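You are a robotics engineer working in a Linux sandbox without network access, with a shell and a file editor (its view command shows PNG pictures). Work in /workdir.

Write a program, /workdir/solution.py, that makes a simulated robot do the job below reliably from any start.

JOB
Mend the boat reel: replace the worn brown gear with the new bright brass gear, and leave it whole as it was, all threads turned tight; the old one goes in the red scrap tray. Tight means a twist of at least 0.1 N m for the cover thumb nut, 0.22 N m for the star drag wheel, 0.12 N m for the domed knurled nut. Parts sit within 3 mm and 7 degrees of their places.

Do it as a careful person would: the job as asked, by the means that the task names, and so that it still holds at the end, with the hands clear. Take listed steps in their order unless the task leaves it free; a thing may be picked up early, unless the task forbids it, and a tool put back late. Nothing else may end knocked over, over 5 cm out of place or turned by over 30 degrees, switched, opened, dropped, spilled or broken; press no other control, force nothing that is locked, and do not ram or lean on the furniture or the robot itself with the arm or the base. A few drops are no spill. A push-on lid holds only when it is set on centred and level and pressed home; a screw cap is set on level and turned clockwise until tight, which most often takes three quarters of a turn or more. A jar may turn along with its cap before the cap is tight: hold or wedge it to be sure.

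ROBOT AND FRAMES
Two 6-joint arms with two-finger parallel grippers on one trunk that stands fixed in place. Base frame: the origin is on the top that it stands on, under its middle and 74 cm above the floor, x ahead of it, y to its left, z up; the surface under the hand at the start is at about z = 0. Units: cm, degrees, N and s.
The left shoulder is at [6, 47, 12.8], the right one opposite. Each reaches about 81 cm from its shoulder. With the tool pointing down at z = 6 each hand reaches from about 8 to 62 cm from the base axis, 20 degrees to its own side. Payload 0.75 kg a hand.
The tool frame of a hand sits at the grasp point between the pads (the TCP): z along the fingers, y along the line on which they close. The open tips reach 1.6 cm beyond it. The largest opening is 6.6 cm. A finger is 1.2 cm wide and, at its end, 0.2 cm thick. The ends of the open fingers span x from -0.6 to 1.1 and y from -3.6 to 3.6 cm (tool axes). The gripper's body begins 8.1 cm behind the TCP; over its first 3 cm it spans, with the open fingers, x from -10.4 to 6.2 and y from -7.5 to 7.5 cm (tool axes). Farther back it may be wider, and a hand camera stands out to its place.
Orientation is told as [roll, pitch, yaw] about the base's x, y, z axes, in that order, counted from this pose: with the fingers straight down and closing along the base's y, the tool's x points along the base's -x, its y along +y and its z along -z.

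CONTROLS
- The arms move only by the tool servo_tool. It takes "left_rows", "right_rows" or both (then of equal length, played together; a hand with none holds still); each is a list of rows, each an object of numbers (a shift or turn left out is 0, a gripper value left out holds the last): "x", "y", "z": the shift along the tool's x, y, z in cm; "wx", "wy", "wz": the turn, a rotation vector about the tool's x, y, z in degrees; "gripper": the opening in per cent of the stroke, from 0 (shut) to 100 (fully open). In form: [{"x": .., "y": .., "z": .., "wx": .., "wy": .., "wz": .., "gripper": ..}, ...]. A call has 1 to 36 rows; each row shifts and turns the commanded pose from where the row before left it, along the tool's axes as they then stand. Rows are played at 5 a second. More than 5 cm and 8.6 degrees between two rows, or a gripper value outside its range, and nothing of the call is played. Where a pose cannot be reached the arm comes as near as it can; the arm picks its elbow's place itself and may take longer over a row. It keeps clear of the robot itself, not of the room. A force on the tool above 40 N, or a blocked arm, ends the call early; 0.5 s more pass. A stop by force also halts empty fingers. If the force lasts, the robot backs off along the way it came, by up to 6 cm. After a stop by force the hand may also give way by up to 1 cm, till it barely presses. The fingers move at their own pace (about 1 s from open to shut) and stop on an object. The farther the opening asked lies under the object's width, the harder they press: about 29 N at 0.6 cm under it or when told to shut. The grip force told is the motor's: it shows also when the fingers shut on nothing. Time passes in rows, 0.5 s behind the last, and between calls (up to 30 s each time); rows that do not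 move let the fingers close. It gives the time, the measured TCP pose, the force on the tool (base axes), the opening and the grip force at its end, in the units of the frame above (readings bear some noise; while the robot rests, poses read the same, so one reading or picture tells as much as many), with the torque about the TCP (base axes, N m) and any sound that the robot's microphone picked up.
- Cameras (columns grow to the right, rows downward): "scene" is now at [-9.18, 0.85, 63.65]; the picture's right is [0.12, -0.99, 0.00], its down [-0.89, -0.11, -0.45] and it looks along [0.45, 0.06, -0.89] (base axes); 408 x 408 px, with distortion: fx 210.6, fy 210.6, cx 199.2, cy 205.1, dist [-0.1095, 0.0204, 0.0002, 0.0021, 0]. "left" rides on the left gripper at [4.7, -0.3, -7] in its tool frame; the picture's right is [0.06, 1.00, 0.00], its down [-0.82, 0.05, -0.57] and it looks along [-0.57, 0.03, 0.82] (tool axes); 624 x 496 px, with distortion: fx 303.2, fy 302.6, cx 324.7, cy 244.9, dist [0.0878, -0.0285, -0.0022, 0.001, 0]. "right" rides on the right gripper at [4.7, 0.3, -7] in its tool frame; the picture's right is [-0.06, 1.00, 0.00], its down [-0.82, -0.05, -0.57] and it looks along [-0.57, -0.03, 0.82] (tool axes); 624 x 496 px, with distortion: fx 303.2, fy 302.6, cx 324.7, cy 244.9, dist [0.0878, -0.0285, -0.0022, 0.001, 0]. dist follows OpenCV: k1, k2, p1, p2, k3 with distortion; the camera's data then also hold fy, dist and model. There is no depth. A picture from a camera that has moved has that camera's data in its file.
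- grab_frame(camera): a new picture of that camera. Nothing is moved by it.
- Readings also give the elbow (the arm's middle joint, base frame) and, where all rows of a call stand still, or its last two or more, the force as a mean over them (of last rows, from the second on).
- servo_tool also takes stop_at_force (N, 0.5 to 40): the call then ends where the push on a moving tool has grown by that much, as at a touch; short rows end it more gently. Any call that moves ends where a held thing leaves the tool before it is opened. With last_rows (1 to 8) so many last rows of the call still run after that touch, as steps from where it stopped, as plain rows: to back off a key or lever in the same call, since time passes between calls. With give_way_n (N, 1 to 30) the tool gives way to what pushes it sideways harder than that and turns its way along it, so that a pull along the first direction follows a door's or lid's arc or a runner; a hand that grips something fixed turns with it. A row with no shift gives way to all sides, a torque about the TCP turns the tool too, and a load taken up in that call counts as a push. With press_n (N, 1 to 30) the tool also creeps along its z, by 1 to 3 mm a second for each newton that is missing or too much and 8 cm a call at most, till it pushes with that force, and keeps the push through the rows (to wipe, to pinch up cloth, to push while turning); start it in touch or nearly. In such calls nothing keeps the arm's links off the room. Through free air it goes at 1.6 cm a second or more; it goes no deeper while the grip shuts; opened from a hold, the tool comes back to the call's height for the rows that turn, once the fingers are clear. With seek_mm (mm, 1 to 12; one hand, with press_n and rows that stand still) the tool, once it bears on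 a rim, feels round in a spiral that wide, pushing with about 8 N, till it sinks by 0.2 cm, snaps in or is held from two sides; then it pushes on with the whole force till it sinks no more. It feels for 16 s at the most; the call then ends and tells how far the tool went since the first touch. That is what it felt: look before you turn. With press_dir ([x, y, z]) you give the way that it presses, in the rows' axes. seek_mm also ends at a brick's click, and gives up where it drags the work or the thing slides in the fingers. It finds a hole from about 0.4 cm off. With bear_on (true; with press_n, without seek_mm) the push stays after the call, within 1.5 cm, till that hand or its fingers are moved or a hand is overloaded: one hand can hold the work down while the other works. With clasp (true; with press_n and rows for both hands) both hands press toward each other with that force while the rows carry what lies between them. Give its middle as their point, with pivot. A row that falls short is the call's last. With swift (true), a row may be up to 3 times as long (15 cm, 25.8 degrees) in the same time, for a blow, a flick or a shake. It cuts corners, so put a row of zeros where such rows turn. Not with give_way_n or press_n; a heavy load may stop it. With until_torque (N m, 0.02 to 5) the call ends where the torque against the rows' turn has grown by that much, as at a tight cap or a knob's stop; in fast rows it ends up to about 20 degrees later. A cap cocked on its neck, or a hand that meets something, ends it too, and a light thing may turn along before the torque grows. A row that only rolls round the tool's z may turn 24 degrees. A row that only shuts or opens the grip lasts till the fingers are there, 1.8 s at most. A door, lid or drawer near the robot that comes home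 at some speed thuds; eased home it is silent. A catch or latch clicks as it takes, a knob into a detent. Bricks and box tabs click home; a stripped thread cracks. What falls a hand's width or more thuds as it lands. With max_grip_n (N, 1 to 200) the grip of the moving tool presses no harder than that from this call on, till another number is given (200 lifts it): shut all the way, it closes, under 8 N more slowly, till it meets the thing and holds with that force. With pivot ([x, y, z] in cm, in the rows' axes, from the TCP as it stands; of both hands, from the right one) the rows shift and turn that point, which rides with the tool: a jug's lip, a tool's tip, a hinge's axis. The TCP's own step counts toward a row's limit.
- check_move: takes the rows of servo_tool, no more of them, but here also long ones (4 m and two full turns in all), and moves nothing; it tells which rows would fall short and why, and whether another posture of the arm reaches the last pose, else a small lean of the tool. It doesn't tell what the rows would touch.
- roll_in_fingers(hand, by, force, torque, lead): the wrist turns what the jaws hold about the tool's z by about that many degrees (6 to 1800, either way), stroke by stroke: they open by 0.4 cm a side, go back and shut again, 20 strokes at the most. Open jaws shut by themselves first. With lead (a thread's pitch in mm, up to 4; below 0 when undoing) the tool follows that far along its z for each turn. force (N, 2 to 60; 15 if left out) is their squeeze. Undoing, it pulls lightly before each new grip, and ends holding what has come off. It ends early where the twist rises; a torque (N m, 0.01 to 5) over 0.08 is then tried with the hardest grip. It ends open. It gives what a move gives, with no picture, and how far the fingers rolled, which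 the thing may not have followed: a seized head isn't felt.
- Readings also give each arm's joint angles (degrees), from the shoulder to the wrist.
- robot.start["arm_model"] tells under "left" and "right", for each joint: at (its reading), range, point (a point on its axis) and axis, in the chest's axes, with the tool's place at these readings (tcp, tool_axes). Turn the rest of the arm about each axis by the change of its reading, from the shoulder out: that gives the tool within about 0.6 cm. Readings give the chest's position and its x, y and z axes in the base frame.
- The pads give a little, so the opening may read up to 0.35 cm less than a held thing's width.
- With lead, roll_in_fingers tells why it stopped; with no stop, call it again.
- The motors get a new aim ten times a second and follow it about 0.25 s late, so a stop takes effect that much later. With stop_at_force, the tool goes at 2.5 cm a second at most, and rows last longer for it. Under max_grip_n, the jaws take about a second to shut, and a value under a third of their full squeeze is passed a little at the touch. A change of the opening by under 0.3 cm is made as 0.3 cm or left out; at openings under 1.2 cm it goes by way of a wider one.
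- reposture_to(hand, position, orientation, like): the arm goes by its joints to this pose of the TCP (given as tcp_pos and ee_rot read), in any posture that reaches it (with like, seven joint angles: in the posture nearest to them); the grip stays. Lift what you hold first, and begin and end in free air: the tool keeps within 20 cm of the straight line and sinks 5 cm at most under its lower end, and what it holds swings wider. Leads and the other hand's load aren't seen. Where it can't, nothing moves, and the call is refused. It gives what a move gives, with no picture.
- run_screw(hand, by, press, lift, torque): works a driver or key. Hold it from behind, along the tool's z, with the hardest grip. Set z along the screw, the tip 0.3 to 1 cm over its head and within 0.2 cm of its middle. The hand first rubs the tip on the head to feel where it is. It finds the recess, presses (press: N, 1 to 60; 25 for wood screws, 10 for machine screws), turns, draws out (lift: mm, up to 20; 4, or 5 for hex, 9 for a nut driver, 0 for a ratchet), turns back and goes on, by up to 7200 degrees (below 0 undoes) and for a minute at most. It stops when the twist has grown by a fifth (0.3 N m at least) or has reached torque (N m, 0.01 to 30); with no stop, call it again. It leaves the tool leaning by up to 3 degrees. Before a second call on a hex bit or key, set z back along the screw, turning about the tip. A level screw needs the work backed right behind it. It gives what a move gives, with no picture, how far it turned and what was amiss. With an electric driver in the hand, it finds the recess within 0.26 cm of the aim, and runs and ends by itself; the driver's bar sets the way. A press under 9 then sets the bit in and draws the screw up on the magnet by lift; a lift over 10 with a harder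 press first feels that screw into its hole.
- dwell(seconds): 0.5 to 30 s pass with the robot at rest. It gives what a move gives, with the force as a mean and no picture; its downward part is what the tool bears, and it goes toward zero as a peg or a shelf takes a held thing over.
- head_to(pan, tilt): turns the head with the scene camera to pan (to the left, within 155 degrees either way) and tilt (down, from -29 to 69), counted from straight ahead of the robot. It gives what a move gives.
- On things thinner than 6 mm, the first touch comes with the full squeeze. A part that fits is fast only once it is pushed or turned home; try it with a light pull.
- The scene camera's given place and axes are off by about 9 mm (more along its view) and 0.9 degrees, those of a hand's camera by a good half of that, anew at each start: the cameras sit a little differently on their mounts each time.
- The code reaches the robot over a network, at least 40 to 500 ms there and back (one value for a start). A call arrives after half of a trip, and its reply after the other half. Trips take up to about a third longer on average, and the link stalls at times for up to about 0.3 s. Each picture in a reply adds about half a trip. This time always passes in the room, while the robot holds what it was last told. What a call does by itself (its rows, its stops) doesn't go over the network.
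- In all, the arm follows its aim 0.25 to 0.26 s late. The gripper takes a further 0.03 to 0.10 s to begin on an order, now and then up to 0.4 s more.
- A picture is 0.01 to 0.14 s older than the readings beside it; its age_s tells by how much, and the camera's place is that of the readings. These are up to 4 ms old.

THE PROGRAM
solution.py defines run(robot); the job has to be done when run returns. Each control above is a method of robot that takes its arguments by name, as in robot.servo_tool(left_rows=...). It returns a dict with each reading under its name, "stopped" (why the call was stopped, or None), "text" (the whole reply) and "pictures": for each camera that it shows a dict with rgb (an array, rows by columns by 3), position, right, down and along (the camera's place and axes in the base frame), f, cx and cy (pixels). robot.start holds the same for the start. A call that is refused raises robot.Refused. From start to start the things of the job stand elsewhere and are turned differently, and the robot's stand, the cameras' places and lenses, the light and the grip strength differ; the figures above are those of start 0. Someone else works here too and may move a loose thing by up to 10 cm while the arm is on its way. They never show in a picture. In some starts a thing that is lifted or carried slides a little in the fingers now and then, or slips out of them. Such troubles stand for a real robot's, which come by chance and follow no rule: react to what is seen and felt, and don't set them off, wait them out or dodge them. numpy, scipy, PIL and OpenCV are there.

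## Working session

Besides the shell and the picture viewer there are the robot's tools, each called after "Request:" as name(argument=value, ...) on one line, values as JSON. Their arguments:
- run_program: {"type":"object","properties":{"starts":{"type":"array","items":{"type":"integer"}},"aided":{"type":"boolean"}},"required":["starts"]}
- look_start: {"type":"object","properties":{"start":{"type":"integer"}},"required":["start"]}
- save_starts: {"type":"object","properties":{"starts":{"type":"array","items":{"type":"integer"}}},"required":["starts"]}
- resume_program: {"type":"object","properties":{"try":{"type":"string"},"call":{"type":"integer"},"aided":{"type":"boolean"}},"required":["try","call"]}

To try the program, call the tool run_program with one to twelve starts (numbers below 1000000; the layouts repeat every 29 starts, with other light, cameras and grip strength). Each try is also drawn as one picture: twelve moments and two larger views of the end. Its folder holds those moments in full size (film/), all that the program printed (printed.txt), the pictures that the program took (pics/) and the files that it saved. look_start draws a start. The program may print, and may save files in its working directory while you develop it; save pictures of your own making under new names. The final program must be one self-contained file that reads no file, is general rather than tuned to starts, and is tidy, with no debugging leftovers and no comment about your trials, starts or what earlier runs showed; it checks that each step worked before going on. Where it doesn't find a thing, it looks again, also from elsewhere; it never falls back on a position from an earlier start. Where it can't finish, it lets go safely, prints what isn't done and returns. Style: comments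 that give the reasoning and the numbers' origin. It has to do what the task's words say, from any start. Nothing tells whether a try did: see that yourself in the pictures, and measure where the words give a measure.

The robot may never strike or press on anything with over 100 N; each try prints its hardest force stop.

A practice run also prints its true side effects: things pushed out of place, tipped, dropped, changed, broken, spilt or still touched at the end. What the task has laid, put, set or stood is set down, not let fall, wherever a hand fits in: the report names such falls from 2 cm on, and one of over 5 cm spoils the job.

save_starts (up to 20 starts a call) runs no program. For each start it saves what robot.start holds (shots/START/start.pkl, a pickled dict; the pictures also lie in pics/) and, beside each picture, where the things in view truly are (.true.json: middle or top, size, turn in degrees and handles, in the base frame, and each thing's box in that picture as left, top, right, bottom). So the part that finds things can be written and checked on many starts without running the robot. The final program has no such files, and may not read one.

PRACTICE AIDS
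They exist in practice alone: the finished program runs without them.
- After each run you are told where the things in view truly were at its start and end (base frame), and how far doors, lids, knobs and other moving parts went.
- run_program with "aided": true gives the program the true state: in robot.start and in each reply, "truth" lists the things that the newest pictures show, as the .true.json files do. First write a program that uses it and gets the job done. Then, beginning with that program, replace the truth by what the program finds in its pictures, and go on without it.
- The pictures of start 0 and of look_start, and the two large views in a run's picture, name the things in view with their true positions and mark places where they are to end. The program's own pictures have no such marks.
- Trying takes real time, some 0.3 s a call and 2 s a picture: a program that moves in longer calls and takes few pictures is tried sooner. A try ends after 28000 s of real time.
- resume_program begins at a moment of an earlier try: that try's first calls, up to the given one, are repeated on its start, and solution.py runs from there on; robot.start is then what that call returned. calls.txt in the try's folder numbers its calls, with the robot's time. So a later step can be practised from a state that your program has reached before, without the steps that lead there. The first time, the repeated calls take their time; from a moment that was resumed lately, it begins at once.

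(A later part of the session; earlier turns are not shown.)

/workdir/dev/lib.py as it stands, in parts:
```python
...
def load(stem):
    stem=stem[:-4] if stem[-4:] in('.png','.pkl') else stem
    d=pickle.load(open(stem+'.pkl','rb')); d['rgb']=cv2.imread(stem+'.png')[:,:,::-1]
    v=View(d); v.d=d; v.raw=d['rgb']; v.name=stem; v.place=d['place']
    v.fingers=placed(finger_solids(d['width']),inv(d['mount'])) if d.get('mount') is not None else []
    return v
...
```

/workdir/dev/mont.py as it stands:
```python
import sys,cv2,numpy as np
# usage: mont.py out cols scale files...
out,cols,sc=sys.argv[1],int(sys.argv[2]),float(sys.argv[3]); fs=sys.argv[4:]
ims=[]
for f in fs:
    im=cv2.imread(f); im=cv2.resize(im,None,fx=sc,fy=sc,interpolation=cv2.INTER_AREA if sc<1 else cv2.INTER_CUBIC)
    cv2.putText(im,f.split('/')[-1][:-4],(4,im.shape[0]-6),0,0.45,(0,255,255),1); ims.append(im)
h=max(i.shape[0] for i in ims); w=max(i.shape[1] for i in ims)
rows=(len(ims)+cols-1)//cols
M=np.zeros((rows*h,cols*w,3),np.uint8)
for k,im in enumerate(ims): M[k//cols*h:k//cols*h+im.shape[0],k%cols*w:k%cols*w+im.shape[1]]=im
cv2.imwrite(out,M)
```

```bash
cd /workdir && cat mk.sh dev/hooks.py dev/x0.py dev/x5.py dev/x6.py dev/x7.py dev/embed.py dev/lib.py
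```

```text
#!/bin/bash
cd /workdir; cat src/[a-e]_*.py dev/hooks.py "$@" > solution.py
import pickle, time
np.set_printoptions(precision=2,suppress=True,linewidth=200)
LOG=None; NPIC=[0]; NCALL=[0]
def log(*a):
    global LOG
    if LOG is None: LOG=open('log.txt','w')
    print(f'[{NCALL[0]}]',*a,file=LOG); LOG.flush()
def d6(M): return np.r_[M[:3,3],np.degrees(rotvec(M))]
def err6(a,G): return np.r_[a.pose[:3,3]-G[:3,3],np.degrees(rotvec(a.pose@inv(G)))]
def extra(r): return ' | '.join(l for l in r['text'].split('\n') if not l.startswith(('left_','right_','time','chest','head','left joints','right joints','taken')))
class Spy:
    def __init__(s,r): s.r=r; s.start=r.start; s.Refused=r.Refused; s.truth=r.start.get('truth'); s.pic=None
    def __getattr__(s,n):
        def f(**k):
            r=getattr(s.r,n)(**k); NCALL[0]+=1
            if n=='grab_frame': s.truth=r.get('truth'); s.pic=r['pictures'][k['camera']]
            e=extra(r)
            if e: log('   >>',n,{a:b for a,b in k.items() if 'rows' not in a},e)
            return r
        return f
_look=Hand.look
def look(s):
    v=_look(s); p=s.robot.pic; v.name=f'p{NCALL[0]:04d}'; v.raw=p['rgb']
    d={k:x for k,x in p.items() if k!='rgb'}; d.update(truth=s.robot.truth,side=s.side,joints=s.joints,offsets=s.offsets,mount=s.mount,place=v.place,width=s.width,tool=s.pose,reel=getattr(s,'reel',None))
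    pickle.dump(d,open(v.name+'.pkl','wb')); cv2.imwrite(v.name+'.png',p['rgb'][:,:,::-1])
    return v
Hand.look=look
def tr(a,*names): return [(t['name'][:9],t['centre'],t['yaw'],t['tilt']) for t in a.robot.truth or [] if 'centre' in t and any(n in t['name'] for n in names)]
def sh(a,tag):
    m=inv(a.reel)@a.pose if getattr(a,'reel',None) is not None else a.pose
    log(tag,'t',a.reply['time'],m[:3,3],'tilt',np.degrees(m[:2,2]),'yaw %.1f'%yaw_of(m),'F',a.read('wrist_force'),'Tz',a.read('wrist_torque')[2],'w',a.width,a.read('gripper_force'))
REC=[]
_play=Arm.play
def play(s,path,opening=None,**k):
    q0=s.joints.copy(); a0=s.aim.copy(); r=_play(s,path,opening,**k)
    m,J=s.forward(s.joints,True); J=J.copy(); J[:3]/=100
    w=np.r_[s.read('wrist_force'),s.read('wrist_torque')]
    REC.append(dict(n=NCALL[0],side=s.side,t=s.reply['time'],q0=q0,a0=a0,path=np.array(path),q=s.joints.copy(),w=w,tau=J.T@w,J=J,m=m,stopped=r,k=k,opening=opening,width=s.width,tag=TAG[0]))
    return r
TAG=['']
Arm.play=play
def dump(): pickle.dump(REC,open('rec.pkl','wb'))
import base64,zlib
def save_state(name,**objs):
    keep={}
    for k,o in objs.items(): keep[k]={a:b for a,b in o.__dict__.items() if a not in('robot','reply')} if hasattr(o,'__dict__') else o
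    keep['n']=NCALL[0]; pickle.dump(keep,open(f'state_{name}.pkl','wb')); log('CHECKPOINT',name); dump()
def load_hand(robot,d):
    h=object.__new__(Hand); h.__dict__.update(d); h.robot=robot; h.reply=robot.start; return h
def see_reel(a,on,R=15):
    v=a.look(); S=stand_solids()+[s for k in on for s in placed(*PARTS[k])]; m0=inv(v.place)@a.reel
    f=Fit(v,slide(v,m0,S,v.fingers,R)[0],S,v.fingers,m0,np.array([2,2,2,4,4,4]))
    log('reel',v.name,round(f.quality,2),d6(inv(m0@pose([0,0,14]))@f.m@pose([0,0,14]))); a.sightings.append((a.joints,f.m,f.firmness)); a.reel=v.place@f.m
def settle(a,G,tol=.07,n=6):
    for i in range(n):
        a.move(G); e=err6(a,G)
        if np.hypot(*e[:2])<tol and abs(e[2])<2*tol: break
    log('settle',i,e)
def descend(a,G,h=2):
    for z in [h,h*.6,h*.3]: a.move(raised(G,z))
    settle(a,G)
def setup(robot):
    robot=Spy(robot); a=Hand(robot,'left'); b=Hand(robot,'right')
    b.move(hand_down([28,-40,32]))
    a.reel=upright([22,-.3,0]); a.move(hand_down([14,22,24],-60)); log('cam',a.calibrate_camera(),d6(a.mount))
    for p,y in [([-8,13,20],-60),([-4,4,23],-20),([0,0,21],-130),([0,0,21],-90)]:
        a.move(a.reel@hand_down(p,y)); see_reel(a,PARTS,40); a.reel=a.calibrate_joints(a.reel); log(np.degrees(a.offsets),d6(a.reel))
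    log('STATE',dict(offsets=a.offsets.tolist(),mount=a.mount.tolist(),reel=a.reel.tolist()))
    return robot,a
def roll(a,**k):
    a.take(a.robot.roll_in_fingers(hand=a.side,**k)); a.forget_aim(); sh(a,f'roll {k}')
def wrist(a): return np.degrees(a.joints[5])
def at(a,p,w=None):
    P=apply(a.reel,p); return hand_down(P,yaw_of(a.pose) if w is None else a.natural_yaw(P)+w)
def keep(a,G,tol=.15):
    for i in range(4):
        e=err6(a,G)
        if np.hypot(*e[:2])<tol and abs(e[2])<tol: break
        a.move(G)
    if i: a.relax()
def lift(a,h,step=.5):
    G=a.pose; G=hand_down(G[:3,3],yaw_of(G))
    for z in np.arange(step,h+.01,step):
        if a.move(raised(G,z)): break
        sh(a,'   lift')
def strokes(a,name,p,opening,n,pitch=.1,sweep=320,shut=0,grip=200):
    p=np.array(p,float)
    for k in range(n):
        if k: a.grip(opening); a.spin(-sweep); sh(a,'  back'); keep(a,at(a,p+[0,0,pitch*k*sweep/360]))
        a.grip(shut,max_grip_n=grip); sh(a,'  grip')
        a.spin(sweep); sh(a,f'spun {sweep*(k+1)}'); a.look(); log(tr(a,name))
def park(a,xy,z,yaw=None):
    G=hand_down([*xy,z],a.natural_yaw(xy) if yaw is None else yaw); up=a.pose.copy(); up[2,3]=max(up[2,3],21); over=G.copy(); over[2,3]=21
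    a.move(up); a.look(); a.move(over,raised(G,4)); a.look(); descend(a,G); sh(a,'down'); a.look(); a.relax(a.width+1.2); a.look(); a.move(raised(G,1),raised(G,4)); a.look(); a.move(over)
def tour(a,z=20):
    a.grip(6.6)
    for p,y in [([-3,4,z],-30),([0,2,z],-150),([0,0,z],60)]:
        a.move(a.reel@hand_down(p,y)); a.look()
def go(a,p,w,opening,high=21):
    G=at(a,p,w); over=G.copy(); over[2,3]=high; a.grip(opening); a.move(over); a.move(raised(G,3)); descend(a,G); a.relax(); sh(a,'at'); a.look()
def shut(a,n):
    for k in range(3):
        w=a.width; r=a.play([a.aim]*3,0,max_grip_n=n)
        if not r and (k or True): break
    sh(a,f'  shut {k}')
def swing(a,centre,deg,**k):
    n=int(abs(deg)/7)+1; P=a.pose; P=hand_down(P[:3,3],yaw_of(P))
    goals=[upright(centre,deg*i/n)@pose(-np.array(centre))@P for i in range(1,n+1)]
    q=a.joints; path=[]
    for g in goals: q=a.solve(g,q+a.offsets)-a.offsets; path.append(a.aim+q-a.joints)
    return a.play(path,**k)
def run(robot):
    robot,a=setup(robot); W=lambda yaw: yaw-a.natural_yaw(a.reel[:3,3])+yaw_of(a.reel)
    def side_tour():
        for p,y in [([-1,3,18],-90),([2,3,17.5],0),([-3,2,17.5],-180),([0,6,17.5],90)]:
            a.move(a.reel@hand_down(p,y)); a.look()
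    go(a,[0,0,16.4],-160,3.2)
    strokes(a,'dome',[0,0,16.4],3.2,7)
    lift(a,2); a.look(); log(tr(a,'dome','handle','star'))
    park(a,[31,14],1.9)
    go(a,[0,0,15.45],W(-90),3.0)
    a.grip(0,max_grip_n=15); sh(a,'grip handle'); a.look(); lift(a,2.5); a.look(); log(tr(a,'handle','star'))
    park(a,[11,22],1.65,-90); a.grip(4.4); save_state('handle',a=a)
    for k in range(6):
        G=a.reel@hand_down([0,0,14.25+.08*k],-234)@pose([.5,0,0])
        if k: a.grip(4.4); a.move(raised(a.pose,1)); a.move(raised(a.pose,1))
        a.move(raised(G,2.3 if k else 5)); descend(a,G); a.relax(); sh(a,'at star'); shut(a,15); a.look()
        swing(a,a.reel[:3,3],288); sh(a,f'swung {k}'); a.look(); log(tr(a,'star'))
    lift(a,3); a.look(); park(a,[11,31],1.65); tour(a,18); a.grip(3); save_state('star',a=a)
    go(a,[0,0,13.25],0,3.0,19); a.grip(0,max_grip_n=15); sh(a,'grip sleeve'); a.look(); lift(a,6,.75); a.look(); log(tr(a,'sleeve','star'))
    park(a,[30,29],3.0)
    for p,xy in [([2.1,4.13,12.45],[24,29]),([-2.1,4.13,12.45],[18,29])]:
        go(a,p,-160,2.9,19); strokes(a,'thumb',p,2.9,7); lift(a,2); a.look(); log(tr(a,'thumb'))
        park(a,xy,1.9)
    a.grip(6.6); save_state('nuts',a=a); side_tour()
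    go(a,[0,0.6,10.7],W(-90),6.6,19); a.grip(0,max_grip_n=20); sh(a,'grip cover'); a.look(); lift(a,7.5,.75); a.look(); log(tr(a,'case','gear'))
    park(a,[34,21],2.35,-90); tour(a,18); side_tour(); a.grip(6.6); log([t for t in robot.truth if 'worn' in t['name']]); save_state('cover',a=a)
    go(a,[0,0,10.6],W(-90),5.4,19); a.grip(0,max_grip_n=20); sh(a,'grip gear'); a.look(); lift(a,7.5,.75); a.look(); log(tr(a,'case','gear'))
    park(a,[21,18],2.3,-90); tour(a,18); side_tour(); a.grip(6.6); save_state('old',a=a)
    for z,y in [(17,-90),(13,-90),(13,-20),(13,90),(11,-90)]: a.move(a.reel@hand_down([0,0,z],y)); a.look()
    a.move(a.reel@hand_down([0,0,20],-90)); dump()
def run(robot):
    robot=Spy(robot); S=pickle.loads(STATE_BYTES); NCALL[0]=S['n']; a=load_hand(robot,S['a'])
    W=lambda yaw: yaw-a.natural_yaw(a.reel[:3,3])+yaw_of(a.reel)
    def side_tour():
        for p,y in [([-1,3,18],-90),([2,3,17.5],0),([-3,2,17.5],-180),([0,6,17.5],90)]:
            a.move(a.reel@hand_down(p,y)); a.look()
    side_tour()
    go(a,[0,0.6,10.7],W(-90),6.6,19); a.grip(0,max_grip_n=20); sh(a,'grip cover'); a.look(); lift(a,7.5,.75); a.look(); log(tr(a,'case','gear'))
    park(a,[34,21],2.35,-90); tour(a,18); side_tour(); a.grip(6.6); log([t for t in robot.truth if 'gear' in t['name']]); save_state('cover',a=a)
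    go(a,[0,0,10.6],W(-90),5.4,19); a.grip(0,max_grip_n=20); sh(a,'grip gear'); a.look(); lift(a,7.5,.75); a.look(); log(tr(a,'case','gear'))
    park(a,[21,18],2.3,-90); tour(a,18); side_tour(); a.grip(6.6); save_state('old',a=a)
    for z,y in [(13,-90),(13,-20),(13,90),(11,-90)]: a.move(a.reel@hand_down([0,0,z],y)); a.look()
    a.move(a.reel@hand_down([0,0,20],-90))
import sys,base64,zlib,pickle
b=open(sys.argv[1],'rb').read()
open('/workdir/solution.py','a').write(f"\nSTATE_BYTES=zlib.decompress(base64.b64decode({base64.b64encode(zlib.compress(b))!r}))\n")
import glob,pickle,os,sys
for f in sorted(glob.glob('/workdir/src/[a-z]_*.py')): exec(compile(open(f).read(),f,'exec'))
np.set_printoptions(precision=2,suppress=True,linewidth=200)
def load(stem):
    stem=stem[:-4] if stem[-4:] in('.png','.pkl') else stem
    d=pickle.load(open(stem+'.pkl','rb')); d['rgb']=cv2.imread(stem+'.png')[:,:,::-1]
    v=View(d); v.d=d; v.raw=d['rgb']; v.name=stem; v.place=d['place']
    v.fingers=placed(finger_solids(d['width']),inv(d['mount'])) if d.get('mount') is not None else []
    return v
def d6(M): return np.r_[M[:3,3],np.degrees(rotvec(M))]
def draw(v,f,box=160,sc=2,label=''):
    im=cv2.resize(v.raw[...,::-1],None,fx=sc,fy=sc,interpolation=cv2.INTER_CUBIC)
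    uv=v.pixel(apply(f.m,f.outline.points)); good=f.good if len(getattr(f,'good',[]))==len(uv) else np.zeros(len(uv))
    for p,g in zip(uv,good): cv2.circle(im,tuple(np.round((p+.5)*sc-.5).astype(int).tolist()),1,(0,255,0) if g else (255,0,255),-1)
    c=np.round(((uv.min(0)+uv.max(0))/2 if len(uv) else v.centre)*sc).astype(int); b=box; im=np.pad(im,((b,b),(b,b),(0,0)))[c[1]:c[1]+2*b,c[0]:c[0]+2*b].copy()
    cv2.putText(im,f"{v.name[-4:]} {f.quality:.2f} {label}",(4,2*b-6),0,.45,(0,255,255),1); return im
def grid(ims,cols):
    ims=ims+[ims[0]*0]*(-len(ims)%cols); return np.vstack([np.hstack(ims[i:i+cols]) for i in range(0,len(ims),cols)])
def bundle(obs,model,p,sig={},radii=(6,4,3,2,2,2),minq=.3):
    "obs: dicts v,m,exp,doubt,screens"
    p=dict(p); p0=dict(p); K=[k for k in p if sig.get(k,.2)>0]
    for r in radii:
        H=np.diag([1/sig.get(k,.2)**2 for k in K]); g=H@np.array([p[k]-p0[k] for k in K])
        S=model(p); dE=[np.vstack([s.samples for s in model({**p,k:p[k]+1e-3})])[:,:3] for k in K]
        for o in obs:
            v=o['v']; f=o['f']=Fit(v,o['m'],S,o['screens'],o['exp'],o['doubt'],radii=(r,r)); M=o['m']=f.m
            if f.quality<minq*(r<4) or len(f.outline.points)<12: continue
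            X=f.outline.points; tg,n,w=f.outline.matches(M,r); uv=v.pixel(apply(M,X)); e=((uv-tg)*n).sum(1); W=.25*w/(1+(e/(.4*r))**2)**2
            Jp=np.stack([((v.pixel(apply(M@from_six(d*1e-4),X))-uv)*n).sum(1)*1e4 for d in np.eye(6)],1)
            Jm=np.stack([((v.pixel(apply(M,d[f.outline.index]))-uv)*n).sum(1)*1e3 for d in dE],1)
            P=np.diag(np.r_[o['doubt'][:3],np.radians(o['doubt'][3:])]**-2.)
            rhs=Jp.T@(W[:,None]*np.c_[Jm,e]); rhs[:,-1]+=P@to_six(inv(o['exp'])@M)
            A=np.linalg.solve(Jp.T@(W[:,None]*Jp)+P,rhs); B=Jm.T@(W[:,None]*(np.c_[Jm,e]-Jp@A))
            H+=B[:,:-1]; g+=B[:,-1]
        for k,d in zip(K,np.linalg.solve(H,g)): p[k]-=d
    print(len(obs),'q',np.mean([o['f'].quality for o in obs]).round(2),'dict('+','.join(f'{k}={v:.2f}' for k,v in p.items())+')')
    return p
```

```bash
cd /workdir && cat dev/m1.py dev/m2.py; cat summ.py; python3 -c "
import json,glob
f=sorted(glob.glob('shots/3/**/*.true.json',recursive=True)); print(f)
for t in json.load(open([x for x in f if 'scene' in x][0])): print(t)
" | cut -c1-260
```

```text
exec(open('/workdir/dev/lib.py').read())
D='runs/023_start3/p0'
def reelview(n,screens=[],D=D):
    v=load(f'{D}{n:03d}'); m0=inv(v.place)@v.d['reel']
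    f=Fit(v,m0,stand_solids(),v.fingers+placed(screens,m0),m0,np.array([.1,.1,.1,.3,.3,.3])); v.m=f.m; return v
def core(p):
    S=[Solid("gold",8.8,p['z1'],circle(p['r1']),edges='ts',per_upright=12),Solid("steel",p['z1'],p['z2'],circle(p['r2']),edges='s',per_upright=5),Solid("steel",p['z2'],p['z3'],circle(p['r2'],corners=12),circle(.12,corners=12),edges='ts',per_upright=1),
       Solid('gold',8.4,p['zp'],circle(p['rp'],(0,2.51),20),edges='T'),Solid('steel',8.4,8.8,circle(p['rr']),edges='T')]
    for s in(1,-1): S+=[Solid('steel',10.7,p['zs'],circle(p['rs'],(s*p['xs'],p['ys']),16),edges='ts')]
    return S+stand_solids()
obs=[]
for n in [524,526,528,530,532,534,539,541,543,545,547]:
    v=reelview(n); m0=inv(v.place)@v.d['reel']; obs.append(dict(v=v,m=v.m,exp=m0,doubt=np.array([.1,.1,.1,.3,.3,.3]),screens=v.fingers))
p=bundle(obs,core,dict(z1=13.85,r1=.5,z2=15.3,r2=.3,z3=15.55,zp=9.9,rp=.56,rr=1.2,zs=11.4,rs=.3,xs=2.1,ys=4.13))
for o in obs: print(d6(inv(o['exp']@pose([0,0,14]))@o['m']@pose([0,0,14])))
cv2.imwrite('m.png',grid([draw(o['v'],o['f'],260,1.3) for o in obs[-6:]],3))
exec(open('/workdir/dev/lib.py').read())
def ring(z,r,mid=(0,0),n=20): return Solid('hole',z-.01,z,circle(r,mid,n),edges='T')
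def hull(*c):
    from scipy.spatial import ConvexHull
    P=np.vstack(c); return P[ConvexHull(P).vertices]
def arc(r,mid,a0,a1,n): a=np.radians(np.linspace(a0,a1,n)); return np.c_[np.cos(a),np.sin(a)]*r+mid
def dome(p): return [Solid('gold',p['z0'],p['z1'],circle(p['r']),per_upright=5),Solid('gold',p['z1'],1.5,circle(p['r']),circle(p['r2']),edges='ts')]
def nut(p): return [Solid('steel',p['z0'],p['z1'],circle(p['r']),edges='bTs'),ring(p['z1'],p['h'],n=12)]
def sleeve(p): return [Solid('white',p['z0'],p['z1'],circle(p['r']),edges='bTs',per_upright=6),ring(p['z1'],p['h'])]
def handle(p):
    S=[Solid("steel",p['b0'],p['b1'],box(-p['w'],p['w'],-p['l'],p['l']),edges="bt",per_side=24),Solid('steel',0,p['z1'],circle(p['r']),edges='bT'),ring(p['z1'],p['h'],n=12)]
    for y in(p['y'],-p['y']): S+=[Solid("black",p['k0'],p['k1'],circle(p['r0'],(0,y)),circle(p['r1'],(0,y))),Solid("black",p['k1'],3.3,circle(p['r1'],(0,y)),circle(p['r2'],(0,y)),"ts")]
    return S
def star(p):
    arm=Solid("gold",p['b0'],p['b1'],np.array([[.7,-p['w0']],[p['l'],-p['w1']],[p['l'],p['w1']],[.7,p['w0']]]),edges="bt",per_side=6)
    return [arm.moved(upright(yaw=72*k-90)) for k in range(5)]+[Solid('gold',0,p['z1'],circle(p['r']),edges='bT'),ring(p['z1'],p['h'])]
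def cover(p):
    def plan(inset): return np.vstack([arc(p['R']-inset,(0,0),-172,-8,24),arc(p['r']-inset,(2.1,4.13),-8,90,7),arc(p['r']-inset,(-2.1,4.13),90,188,7)])
    return [Solid('maroon',0,p['z1'],plan(0),edges='bts',per_side=3),Solid('maroon',p['z1'],2.2,plan(0),plan(p['i']),edges='t',per_side=3),Solid('steel',2.2,p['z2'],circle(p['c']),edges='T'),ring(p['z2'],p['h'])]+[ring(2.2,p['s'],(x,4.13),12) for x in(2.1,-2.1)]
def old(p): return [Solid('brown',p['z0'],p['z1'],circle(p['R'],corners=48),edges='bt'),Solid('hub',p['z1'],p['z2'],circle(p['r']),edges='T'),ring(p['z2'],p['h']),ring(p['z1']+.02,p['w'],n=32)]
MODELS=dict(dome=(dome,dict(z0=0,z1=1.2,r=1.02,r2=.6),'domed',14.5,.78,(0,0)),nut=(nut,dict(z0=0,z1=1.4,r=.98,h=.29),'thumb',10.6,.7,(0,0)),sleeve=(sleeve,dict(z0=0,z1=2.4,r=.9,h=.55),'sleeve',10.3,1.2,(0,0)),
 handle=(handle,dict(b0=.24,b1=.52,w=.59,l=5.84,z1=.6,r=.9,h=.35,y=5.14,k0=1.08,k1=2.81,r0=.79,r1=1.05,r2=.85),'handle',13.9,1.65,(0,0)),
 star=(star,dict(b0=.1,b1=.86,w0=.56,w1=.28,l=2.88,z1=1.,r=1.1,h=.62),'star',12.7,.5,(0,-.2)),cover=(cover,dict(R=2.3,r=.78,z1=1.95,i=.25,z2=3.,c=1.35,h=.95,s=.33),'case',8.4,1.5,(0,1.3)),old=(old,dict(z0=0,z1=.9,R=1.82,z2=1.5,r=1.,h=.55,w=1.45),'worn',8.8,.75,(0,0)))
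files=sorted(glob.glob('runs/023_start3/p0*.pkl'))[7:]
ims=[]
for name in sys.argv[1:]:
    model,p,key,seat,half,off=MODELS[name]; obs=[]
    for fn in files:
        d=pickle.load(open(fn,'rb'))
        for t in d['truth']:
            if key not in t['name'] or t['tilt']>1: continue
            P=d['reel']@upright(np.array(t['centre'])-[22,-.3,half],t['yaw']+90)@pose([-off[0],-off[1],0]); m=inv(d['place'])@P
            if np.linalg.norm(m[:3,3])>16 or np.hypot(*(inv(d['tool'])@P)[:2,3])>2: continue
            v=load(fn); scr=list(v.fingers)
            if np.hypot(*(inv(d['reel'])@P)[:2,3])<.5 and name!='dome': scr+=placed([Solid('gold',8.8,13.9,circle(.5)),Solid('steel',13.9,15.6,circle(.3))],inv(d['place'])@d['reel'])
            obs.append(dict(v=v,m=slide(v,m,model(p),scr,10)[0],exp=m,doubt=np.array([.1,.1,.05,.7,.7,1]),screens=scr))
    obs=obs[::max(1,len(obs)//14)]
    print(name,end=' '); p=bundle(obs,model,p)
    ims+=[draw(o['v'],o['f'],130,{'handle':.9,'cover':.9,'star':1.3,'old':1.8}.get(name,2.4)) for o in [obs[int(i)] for i in np.linspace(0,len(obs)-1,6)]]
cv2.imwrite('m.png',grid(ims,6))
import json,pickle,glob
names={}
for s in range(31):
    th={}
    for c in ['scene','left','right']:
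        for t in json.load(open(f'shots/{s}/pics/000_{c}.true.json'))['things']:
            if 'centre' in t: th[t['name']]=t; names[t['name']]=t
    d=pickle.load(open(f'shots/{s}/start.pkl','rb'))
    g=th.get('bright brass gear',{}); y=th.get('yellow parts board',{}); l=th.get('leaflet',{})
    print(s,'dome',th['domed knurled nut']['centre'],th['twin knob handle']['yaw'],'gear',g.get('centre'),g.get('tilt'),'board',y.get('centre'),y.get('yaw'),'tray',th.get('red scrap tray',{}).get('centre'),'leaf',l.get('centre'),l.get('yaw'))
for n,t in names.items(): print(n,t)
['shots/3/pics/000_left.true.json', 'shots/3/pics/000_right.true.json', 'shots/3/pics/000_scene.true.json']
time_s
things
```

View /workdir/start0/pics/000_scene.png

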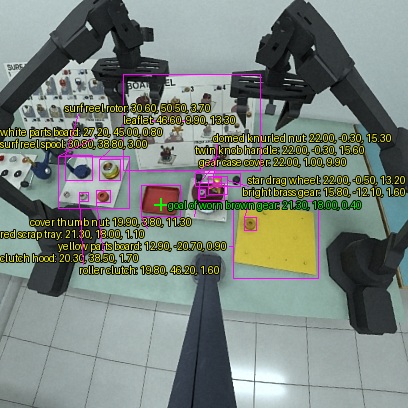

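```bash
cd /workdir && python3 summ.py | cut -c1-250; python3 dev/mont.py m.png 4 1 $(for s in 1 5 9 10 11 12 14 16 20 25 27 28; do echo shots/$s/pics/000_scene.png; done)
```

```text
0 dome [22.0, -0.3, 15.3] -90.0 gear [15.8, -12.1, 1.6] 0 board [12.9, -20.7, 0.9] -94.0 tray [21.3, 18.0, 1.1] leaf [46.6, 9.9, 13.3] -79.0
1 dome [27.0, -5.3, 15.3] -90.0 gear [14.5, -5.7, 0.8] 0 board [31.2, -26.0, 0.9] -90.0 tray [26.3, 13.0, 1.1] leaf [60.2, 1.9, 13.3] -88.0
2 dome [27.0, -5.3, 15.3] -90.0 gear [13.5, -12.2, 0.8] 0 board [31.2, -26.0, 0.9] -90.0 tray None leaf None None
3 dome [22.0, -0.3, 15.3] -90.0 gear [20.4, -16.9, 1.6] 0 board [22.9, -22.3, 0.9] -91.0 tray [21.3, 18.0, 1.1] leaf [53.4, 1.3, 13.3] -92.0
4 dome [27.0, -5.3, 15.3] -90.0 gear [24.8, -22.5, 1.5] 25 board [32.4, -31.2, 0.9] -116.0 tray None leaf None None
5 dome [27.0, -0.3, 15.3] -90.0 gear [16.5, 11.0, 0.8] 0 board [31.2, -21.0, 0.9] -90.0 tray [26.3, 18.0, 1.1] leaf None None
6 dome [22.0, -0.3, 15.3] -90.0 gear [23.6, -15.7, 1.6] 0 board [27.2, -22.4, 0.9] -109.0 tray [21.3, 18.0, 1.1] leaf [54.6, 3.8, 13.3] -86.0
7 dome [22.0, -0.3, 15.3] -90.0 gear [13.7, -17.4, 1.2] 16 board [25.1, -19.9, 0.9] -94.0 tray [21.3, 18.0, 1.1] leaf [49.7, -3.6, 13.3] -96.0
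8 dome [22.0, -0.3, 15.3] -90.0 gear [29.8, -16.0, 1.6] 0 board [23.1, -26.0, 0.9] -110.0 tray [21.3, 18.0, 1.1] leaf [52.9, -6.9, 13.3] -100.0
9 dome [27.0, 4.7, 15.3] -90.0 gear [15.8, -15.5, 1.6] 0 board [20.4, -20.1, 0.9] -64.0 tray [26.3, 23.0, 1.1] leaf [53.1, -11.9, 13.3] -109.0
10 dome [22.0, -0.3, 15.3] -90.0 gear [1.4, -16.2, 1.2] 15 board [15.3, -21.5, 0.9] -73.0 tray [21.3, 18.0, 1.1] leaf [48.6, -9.5, 13.3] -106.0
11 dome [27.0, -15.3, 15.3] -90.0 gear [3.7, -16.2, 0.8] 0 board [31.2, -36.0, 0.9] -90.0 tray None leaf [60.7, 49.0, 13.3] -90.0
12 dome [27.0, -5.3, 15.3] -90.0 gear [14.4, 10.1, 0.8] 0 board [31.2, -26.0, 0.9] -90.0 tray [26.3, 13.0, 1.1] leaf [63.3, -8.6, 13.3] -91.0
13 dome [22.0, -0.3, 15.3] -90.0 gear [11.2, -15.6, 0.8] 0 board [26.2, -21.0, 0.9] -90.0 tray [21.3, 18.0, 1.1] leaf [54.5, -7.5, 13.3] -85.0
14 dome [27.0, -10.3, 15.3] -90.0 gear [33.6, -16.8, 1.2] 13 board [31.2, -31.0, 0.9] -90.0 tray None leaf None None
15 dome [22.0, -0.3, 15.3] -90.0 gear [16.4, -18.9, 1.6] 0 board [20.3, -23.1, 0.9] -78.0 tray [21.3, 18.0, 1.1] leaf [52.8, 3.1, 13.3] -82.0
16 dome [27.0, 4.7, 15.3] -90.0 gear [22.3, -19.6, 1.6] 0 board [26.9, -19.9, 0.9] -100.0 tray [26.3, 23.0, 1.1] leaf [58.0, 6.8, 13.3] -97.0
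17 dome [27.0, -0.3, 15.3] -90.0 gear [34.7, -9.1, 1.2] 13 board [31.9, -23.8, 0.9] -83.0 tray [26.3, 18.0, 1.1] leaf [58.2, -4.2, 13.3] -81.0
18 dome [27.0, -5.3, 15.3] -90.0 gear [9.4, -23.6, 0.8] 0 board [31.2, -26.0, 0.9] -90.0 tray [26.3, 13.0, 1.1] leaf [59.1, -3.6, 13.3] -91.0
19 dome [22.0, -0.3, 15.3] -90.0 gear [15.6, -15.4, 1.6] 0 board [16.7, -22.5, 0.9] -116.0 tray [21.3, 18.0, 1.1] leaf [51.2, 3.5, 13.3] -73.0
20 dome [22.0, -5.3, 15.3] -90.0 gear [22.4, -15.9, 1.6] 0 board [24.7, -28.1, 0.9] -75.0 tray [21.3, 13.0, 1.1] leaf [56.2, -12.9, 13.3] -92.0
21 dome [27.0, -5.3, 15.3] -90.0 gear [33.6, -14.4, 1.2] 14 board [33.7, -29.2, 0.9] -107.0 tray [26.3, 13.0, 1.1] leaf [60.7, -8.5, 13.3] -89.0
22 dome [27.0, -0.3, 15.3] -90.0 gear [28.9, -19.9, 1.6] 0 board [29.3, -22.7, 0.9] -97.0 tray [26.3, 18.0, 1.1] leaf [56.4, 10.4, 13.3] -88.0
23 dome [22.0, -0.3, 15.3] -90.0 gear [8.2, -22.9, 1.3] 19 board [19.2, -21.1, 0.9] -77.0 tray [21.3, 18.0, 1.1] leaf [55.0, 0.5, 13.3] -85.0
24 dome [27.0, -5.3, 15.3] -90.0 gear [25.4, -21.7, 1.6] 0 board [28.2, -26.0, 0.9] -90.0 tray [26.3, 13.0, 1.1] leaf [56.5, -20.4, 13.3] -86.0
25 dome [22.0, -10.3, 15.3] -90.0 gear [16.4, -33.0, 1.2] 13 board [29.0, -35.5, 0.9] -83.0 tray None leaf [55.2, -20.6, 13.3] -92.0
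26 dome [27.0, 4.7, 15.3] -90.0 gear [26.4, -20.6, 1.6] 0 board [28.6, -21.1, 0.9] -55.0 tray [26.3, 23.0, 1.1] leaf [61.8, 11.4, 13.3] -92.0
27 dome [27.0, -5.3, 15.3] -90.0 gear [6.3, -10.9, 0.8] 0 board [31.2, -26.0, 0.9] -90.0 tray [26.3, 13.0, 1.1] leaf [61.9, -8.2, 13.3] -93.0
28 dome [22.0, -0.3, 15.3] -90.0 gear [36.0, -3.1, 0.8] 0 board [26.2, -21.0, 0.9] -90.0 tray [21.3, 18.0, 1.1] leaf [56.1, -8.4, 13.3] -88.0
29 dome [22.0, -0.3, 15.3] -90.0 gear [15.8, -12.1, 1.6] 0 board [12.9, -20.7, 0.9] -94.0 tray [21.3, 18.0, 1.1] leaf [46.6, 9.9, 13.3] -79.0
30 dome [27.0, -5.3, 15.3] -90.0 gear [14.5, -5.7, 0.8] 0 board [31.2, -26.0, 0.9] -90.0 tray [26.3, 13.0, 1.1] leaf [60.2, 1.9, 13.3] -88.0
bright brass gear {'name': 'bright brass gear', 'centre': [14.5, -5.7, 0.8], 'size': [3.8, 3.8, 1.5], 'yaw': -176.0, 'tilt': 0, 'foot_top_z': [0.0, 1.5]}
gear case cover {'name': 'gear case cover', 'centre': [27.0, -4.0, 9.9], 'size': [7.2, 5.8, 3.0], 'yaw': -90.0, 'tilt': 0, 'foot_top_z': [8.4, 11.4], 'box': [397, 48, 496, 131]}
twin knob handle {'name': 'twin knob handle', 'centre': [27.0, -5.3, 15.6], 'size': [12.3, 2.1, 3.3], 'yaw': -90.0, 'tilt': 0, 'foot_top_z': [13.9, 17.2], 'box': [363, 87, 558, 144]}
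cover thumb nut {'name': 'cover thumb nut', 'centre': [24.9, -1.2, 11.3], 'size': [2.0, 2.0, 1.4], 'yaw': -90.0, 'tilt': 0, 'foot_top_z': [10.6, 12.0], 'box': [477, 46, 513, 81]}
star drag wheel {'name': 'star drag wheel', 'centre': [27.0, -5.5, 13.2], 'size': [5.4, 5.6, 1.0], 'yaw': -90.0, 'tilt': 0, 'foot_top_z': [12.7, 13.7], 'box': [402, 63, 480, 146]}
domed knurled nut {'name': 'domed knurled nut', 'centre': [27.0, -5.3, 15.3], 'size': [2.1, 2.1, 1.6], 'yaw': -90.0, 'tilt': 0, 'foot_top_z': [14.5, 16.0], 'box': [430, 94, 467, 130]}
leaflet {'name': 'leaflet', 'centre': [60.2, 1.9, 13.3], 'size': [42.0, 19.3, 26.5], 'yaw': -88.0, 'tilt': 0, 'foot_top_z': [0.0, 26.5], 'box': [310, 247, 655, 506]}
red scrap tray {'name': 'red scrap tray', 'centre': [26.3, 13.0, 1.1], 'size': [12.0, 10.0, 2.2], 'yaw': -90.0, 'tilt': 0, 'foot_top_z': [0.0, 2.2], 'box': [521, -20, 657, 108]}
surf reel spool {'name': 'surf reel spool', 'centre': [35.8, 33.8, 3.0], 'size': [6.1, 6.1, 4.4], 'yaw': -90.0, 'tilt': 0, 'foot_top_z': [0.8, 5.2]}
yellow parts board {'name': 'yellow parts board', 'centre': [31.2, -26.0, 0.9], 'size': [25.0, 20.8, 1.8], 'yaw': -90.0, 'tilt': 0, 'foot_top_z': [0.0, 1.8], 'box': [85, 16, 343, 218]}
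clutch hood {'name': 'clutch hood', 'centre': [25.3, 33.5, 1.7], 'size': [3.8, 3.8, 1.9], 'yaw': -90.0, 'tilt': 0, 'foot_top_z': [0.8, 2.7]}
white parts board {'name': 'white parts board', 'centre': [32.2, 40.0, 0.8], 'size': [22.0, 20.3, 1.6], 'yaw': -90.0, 'tilt': 0, 'foot_top_z': [0.0, 1.6]}
roller clutch {'name': 'roller clutch', 'centre': [24.8, 41.2, 1.6], 'size': [2.8, 2.8, 1.6], 'yaw': -90.0, 'tilt': 0, 'foot_top_z': [0.8, 2.4]}
surf reel rotor {'name': 'surf reel rotor', 'centre': [30.6, 50.5, 3.7], 'size': [8.7, 6.9, 5.8], 'yaw': -90.0, 'tilt': 0, 'foot_top_z': [0.8, 6.6]}
white spacer sleeve {'name': 'white spacer sleeve', 'centre': [27.0, -5.3, 11.5], 'size': [1.8, 1.8, 2.4], 'yaw': -90.0, 'tilt': 0, 'foot_top_z': [10.3, 12.7], 'box': [422, 92, 429, 101]}
pinion bearing {'name': 'pinion bearing', 'centre': [19.8, 42.8, 1.6], 'size': [2.2, 2.2, 0.8], 'yaw': -90.0, 'tilt': 0, 'foot_top_z': [1.2, 2.0]}
```

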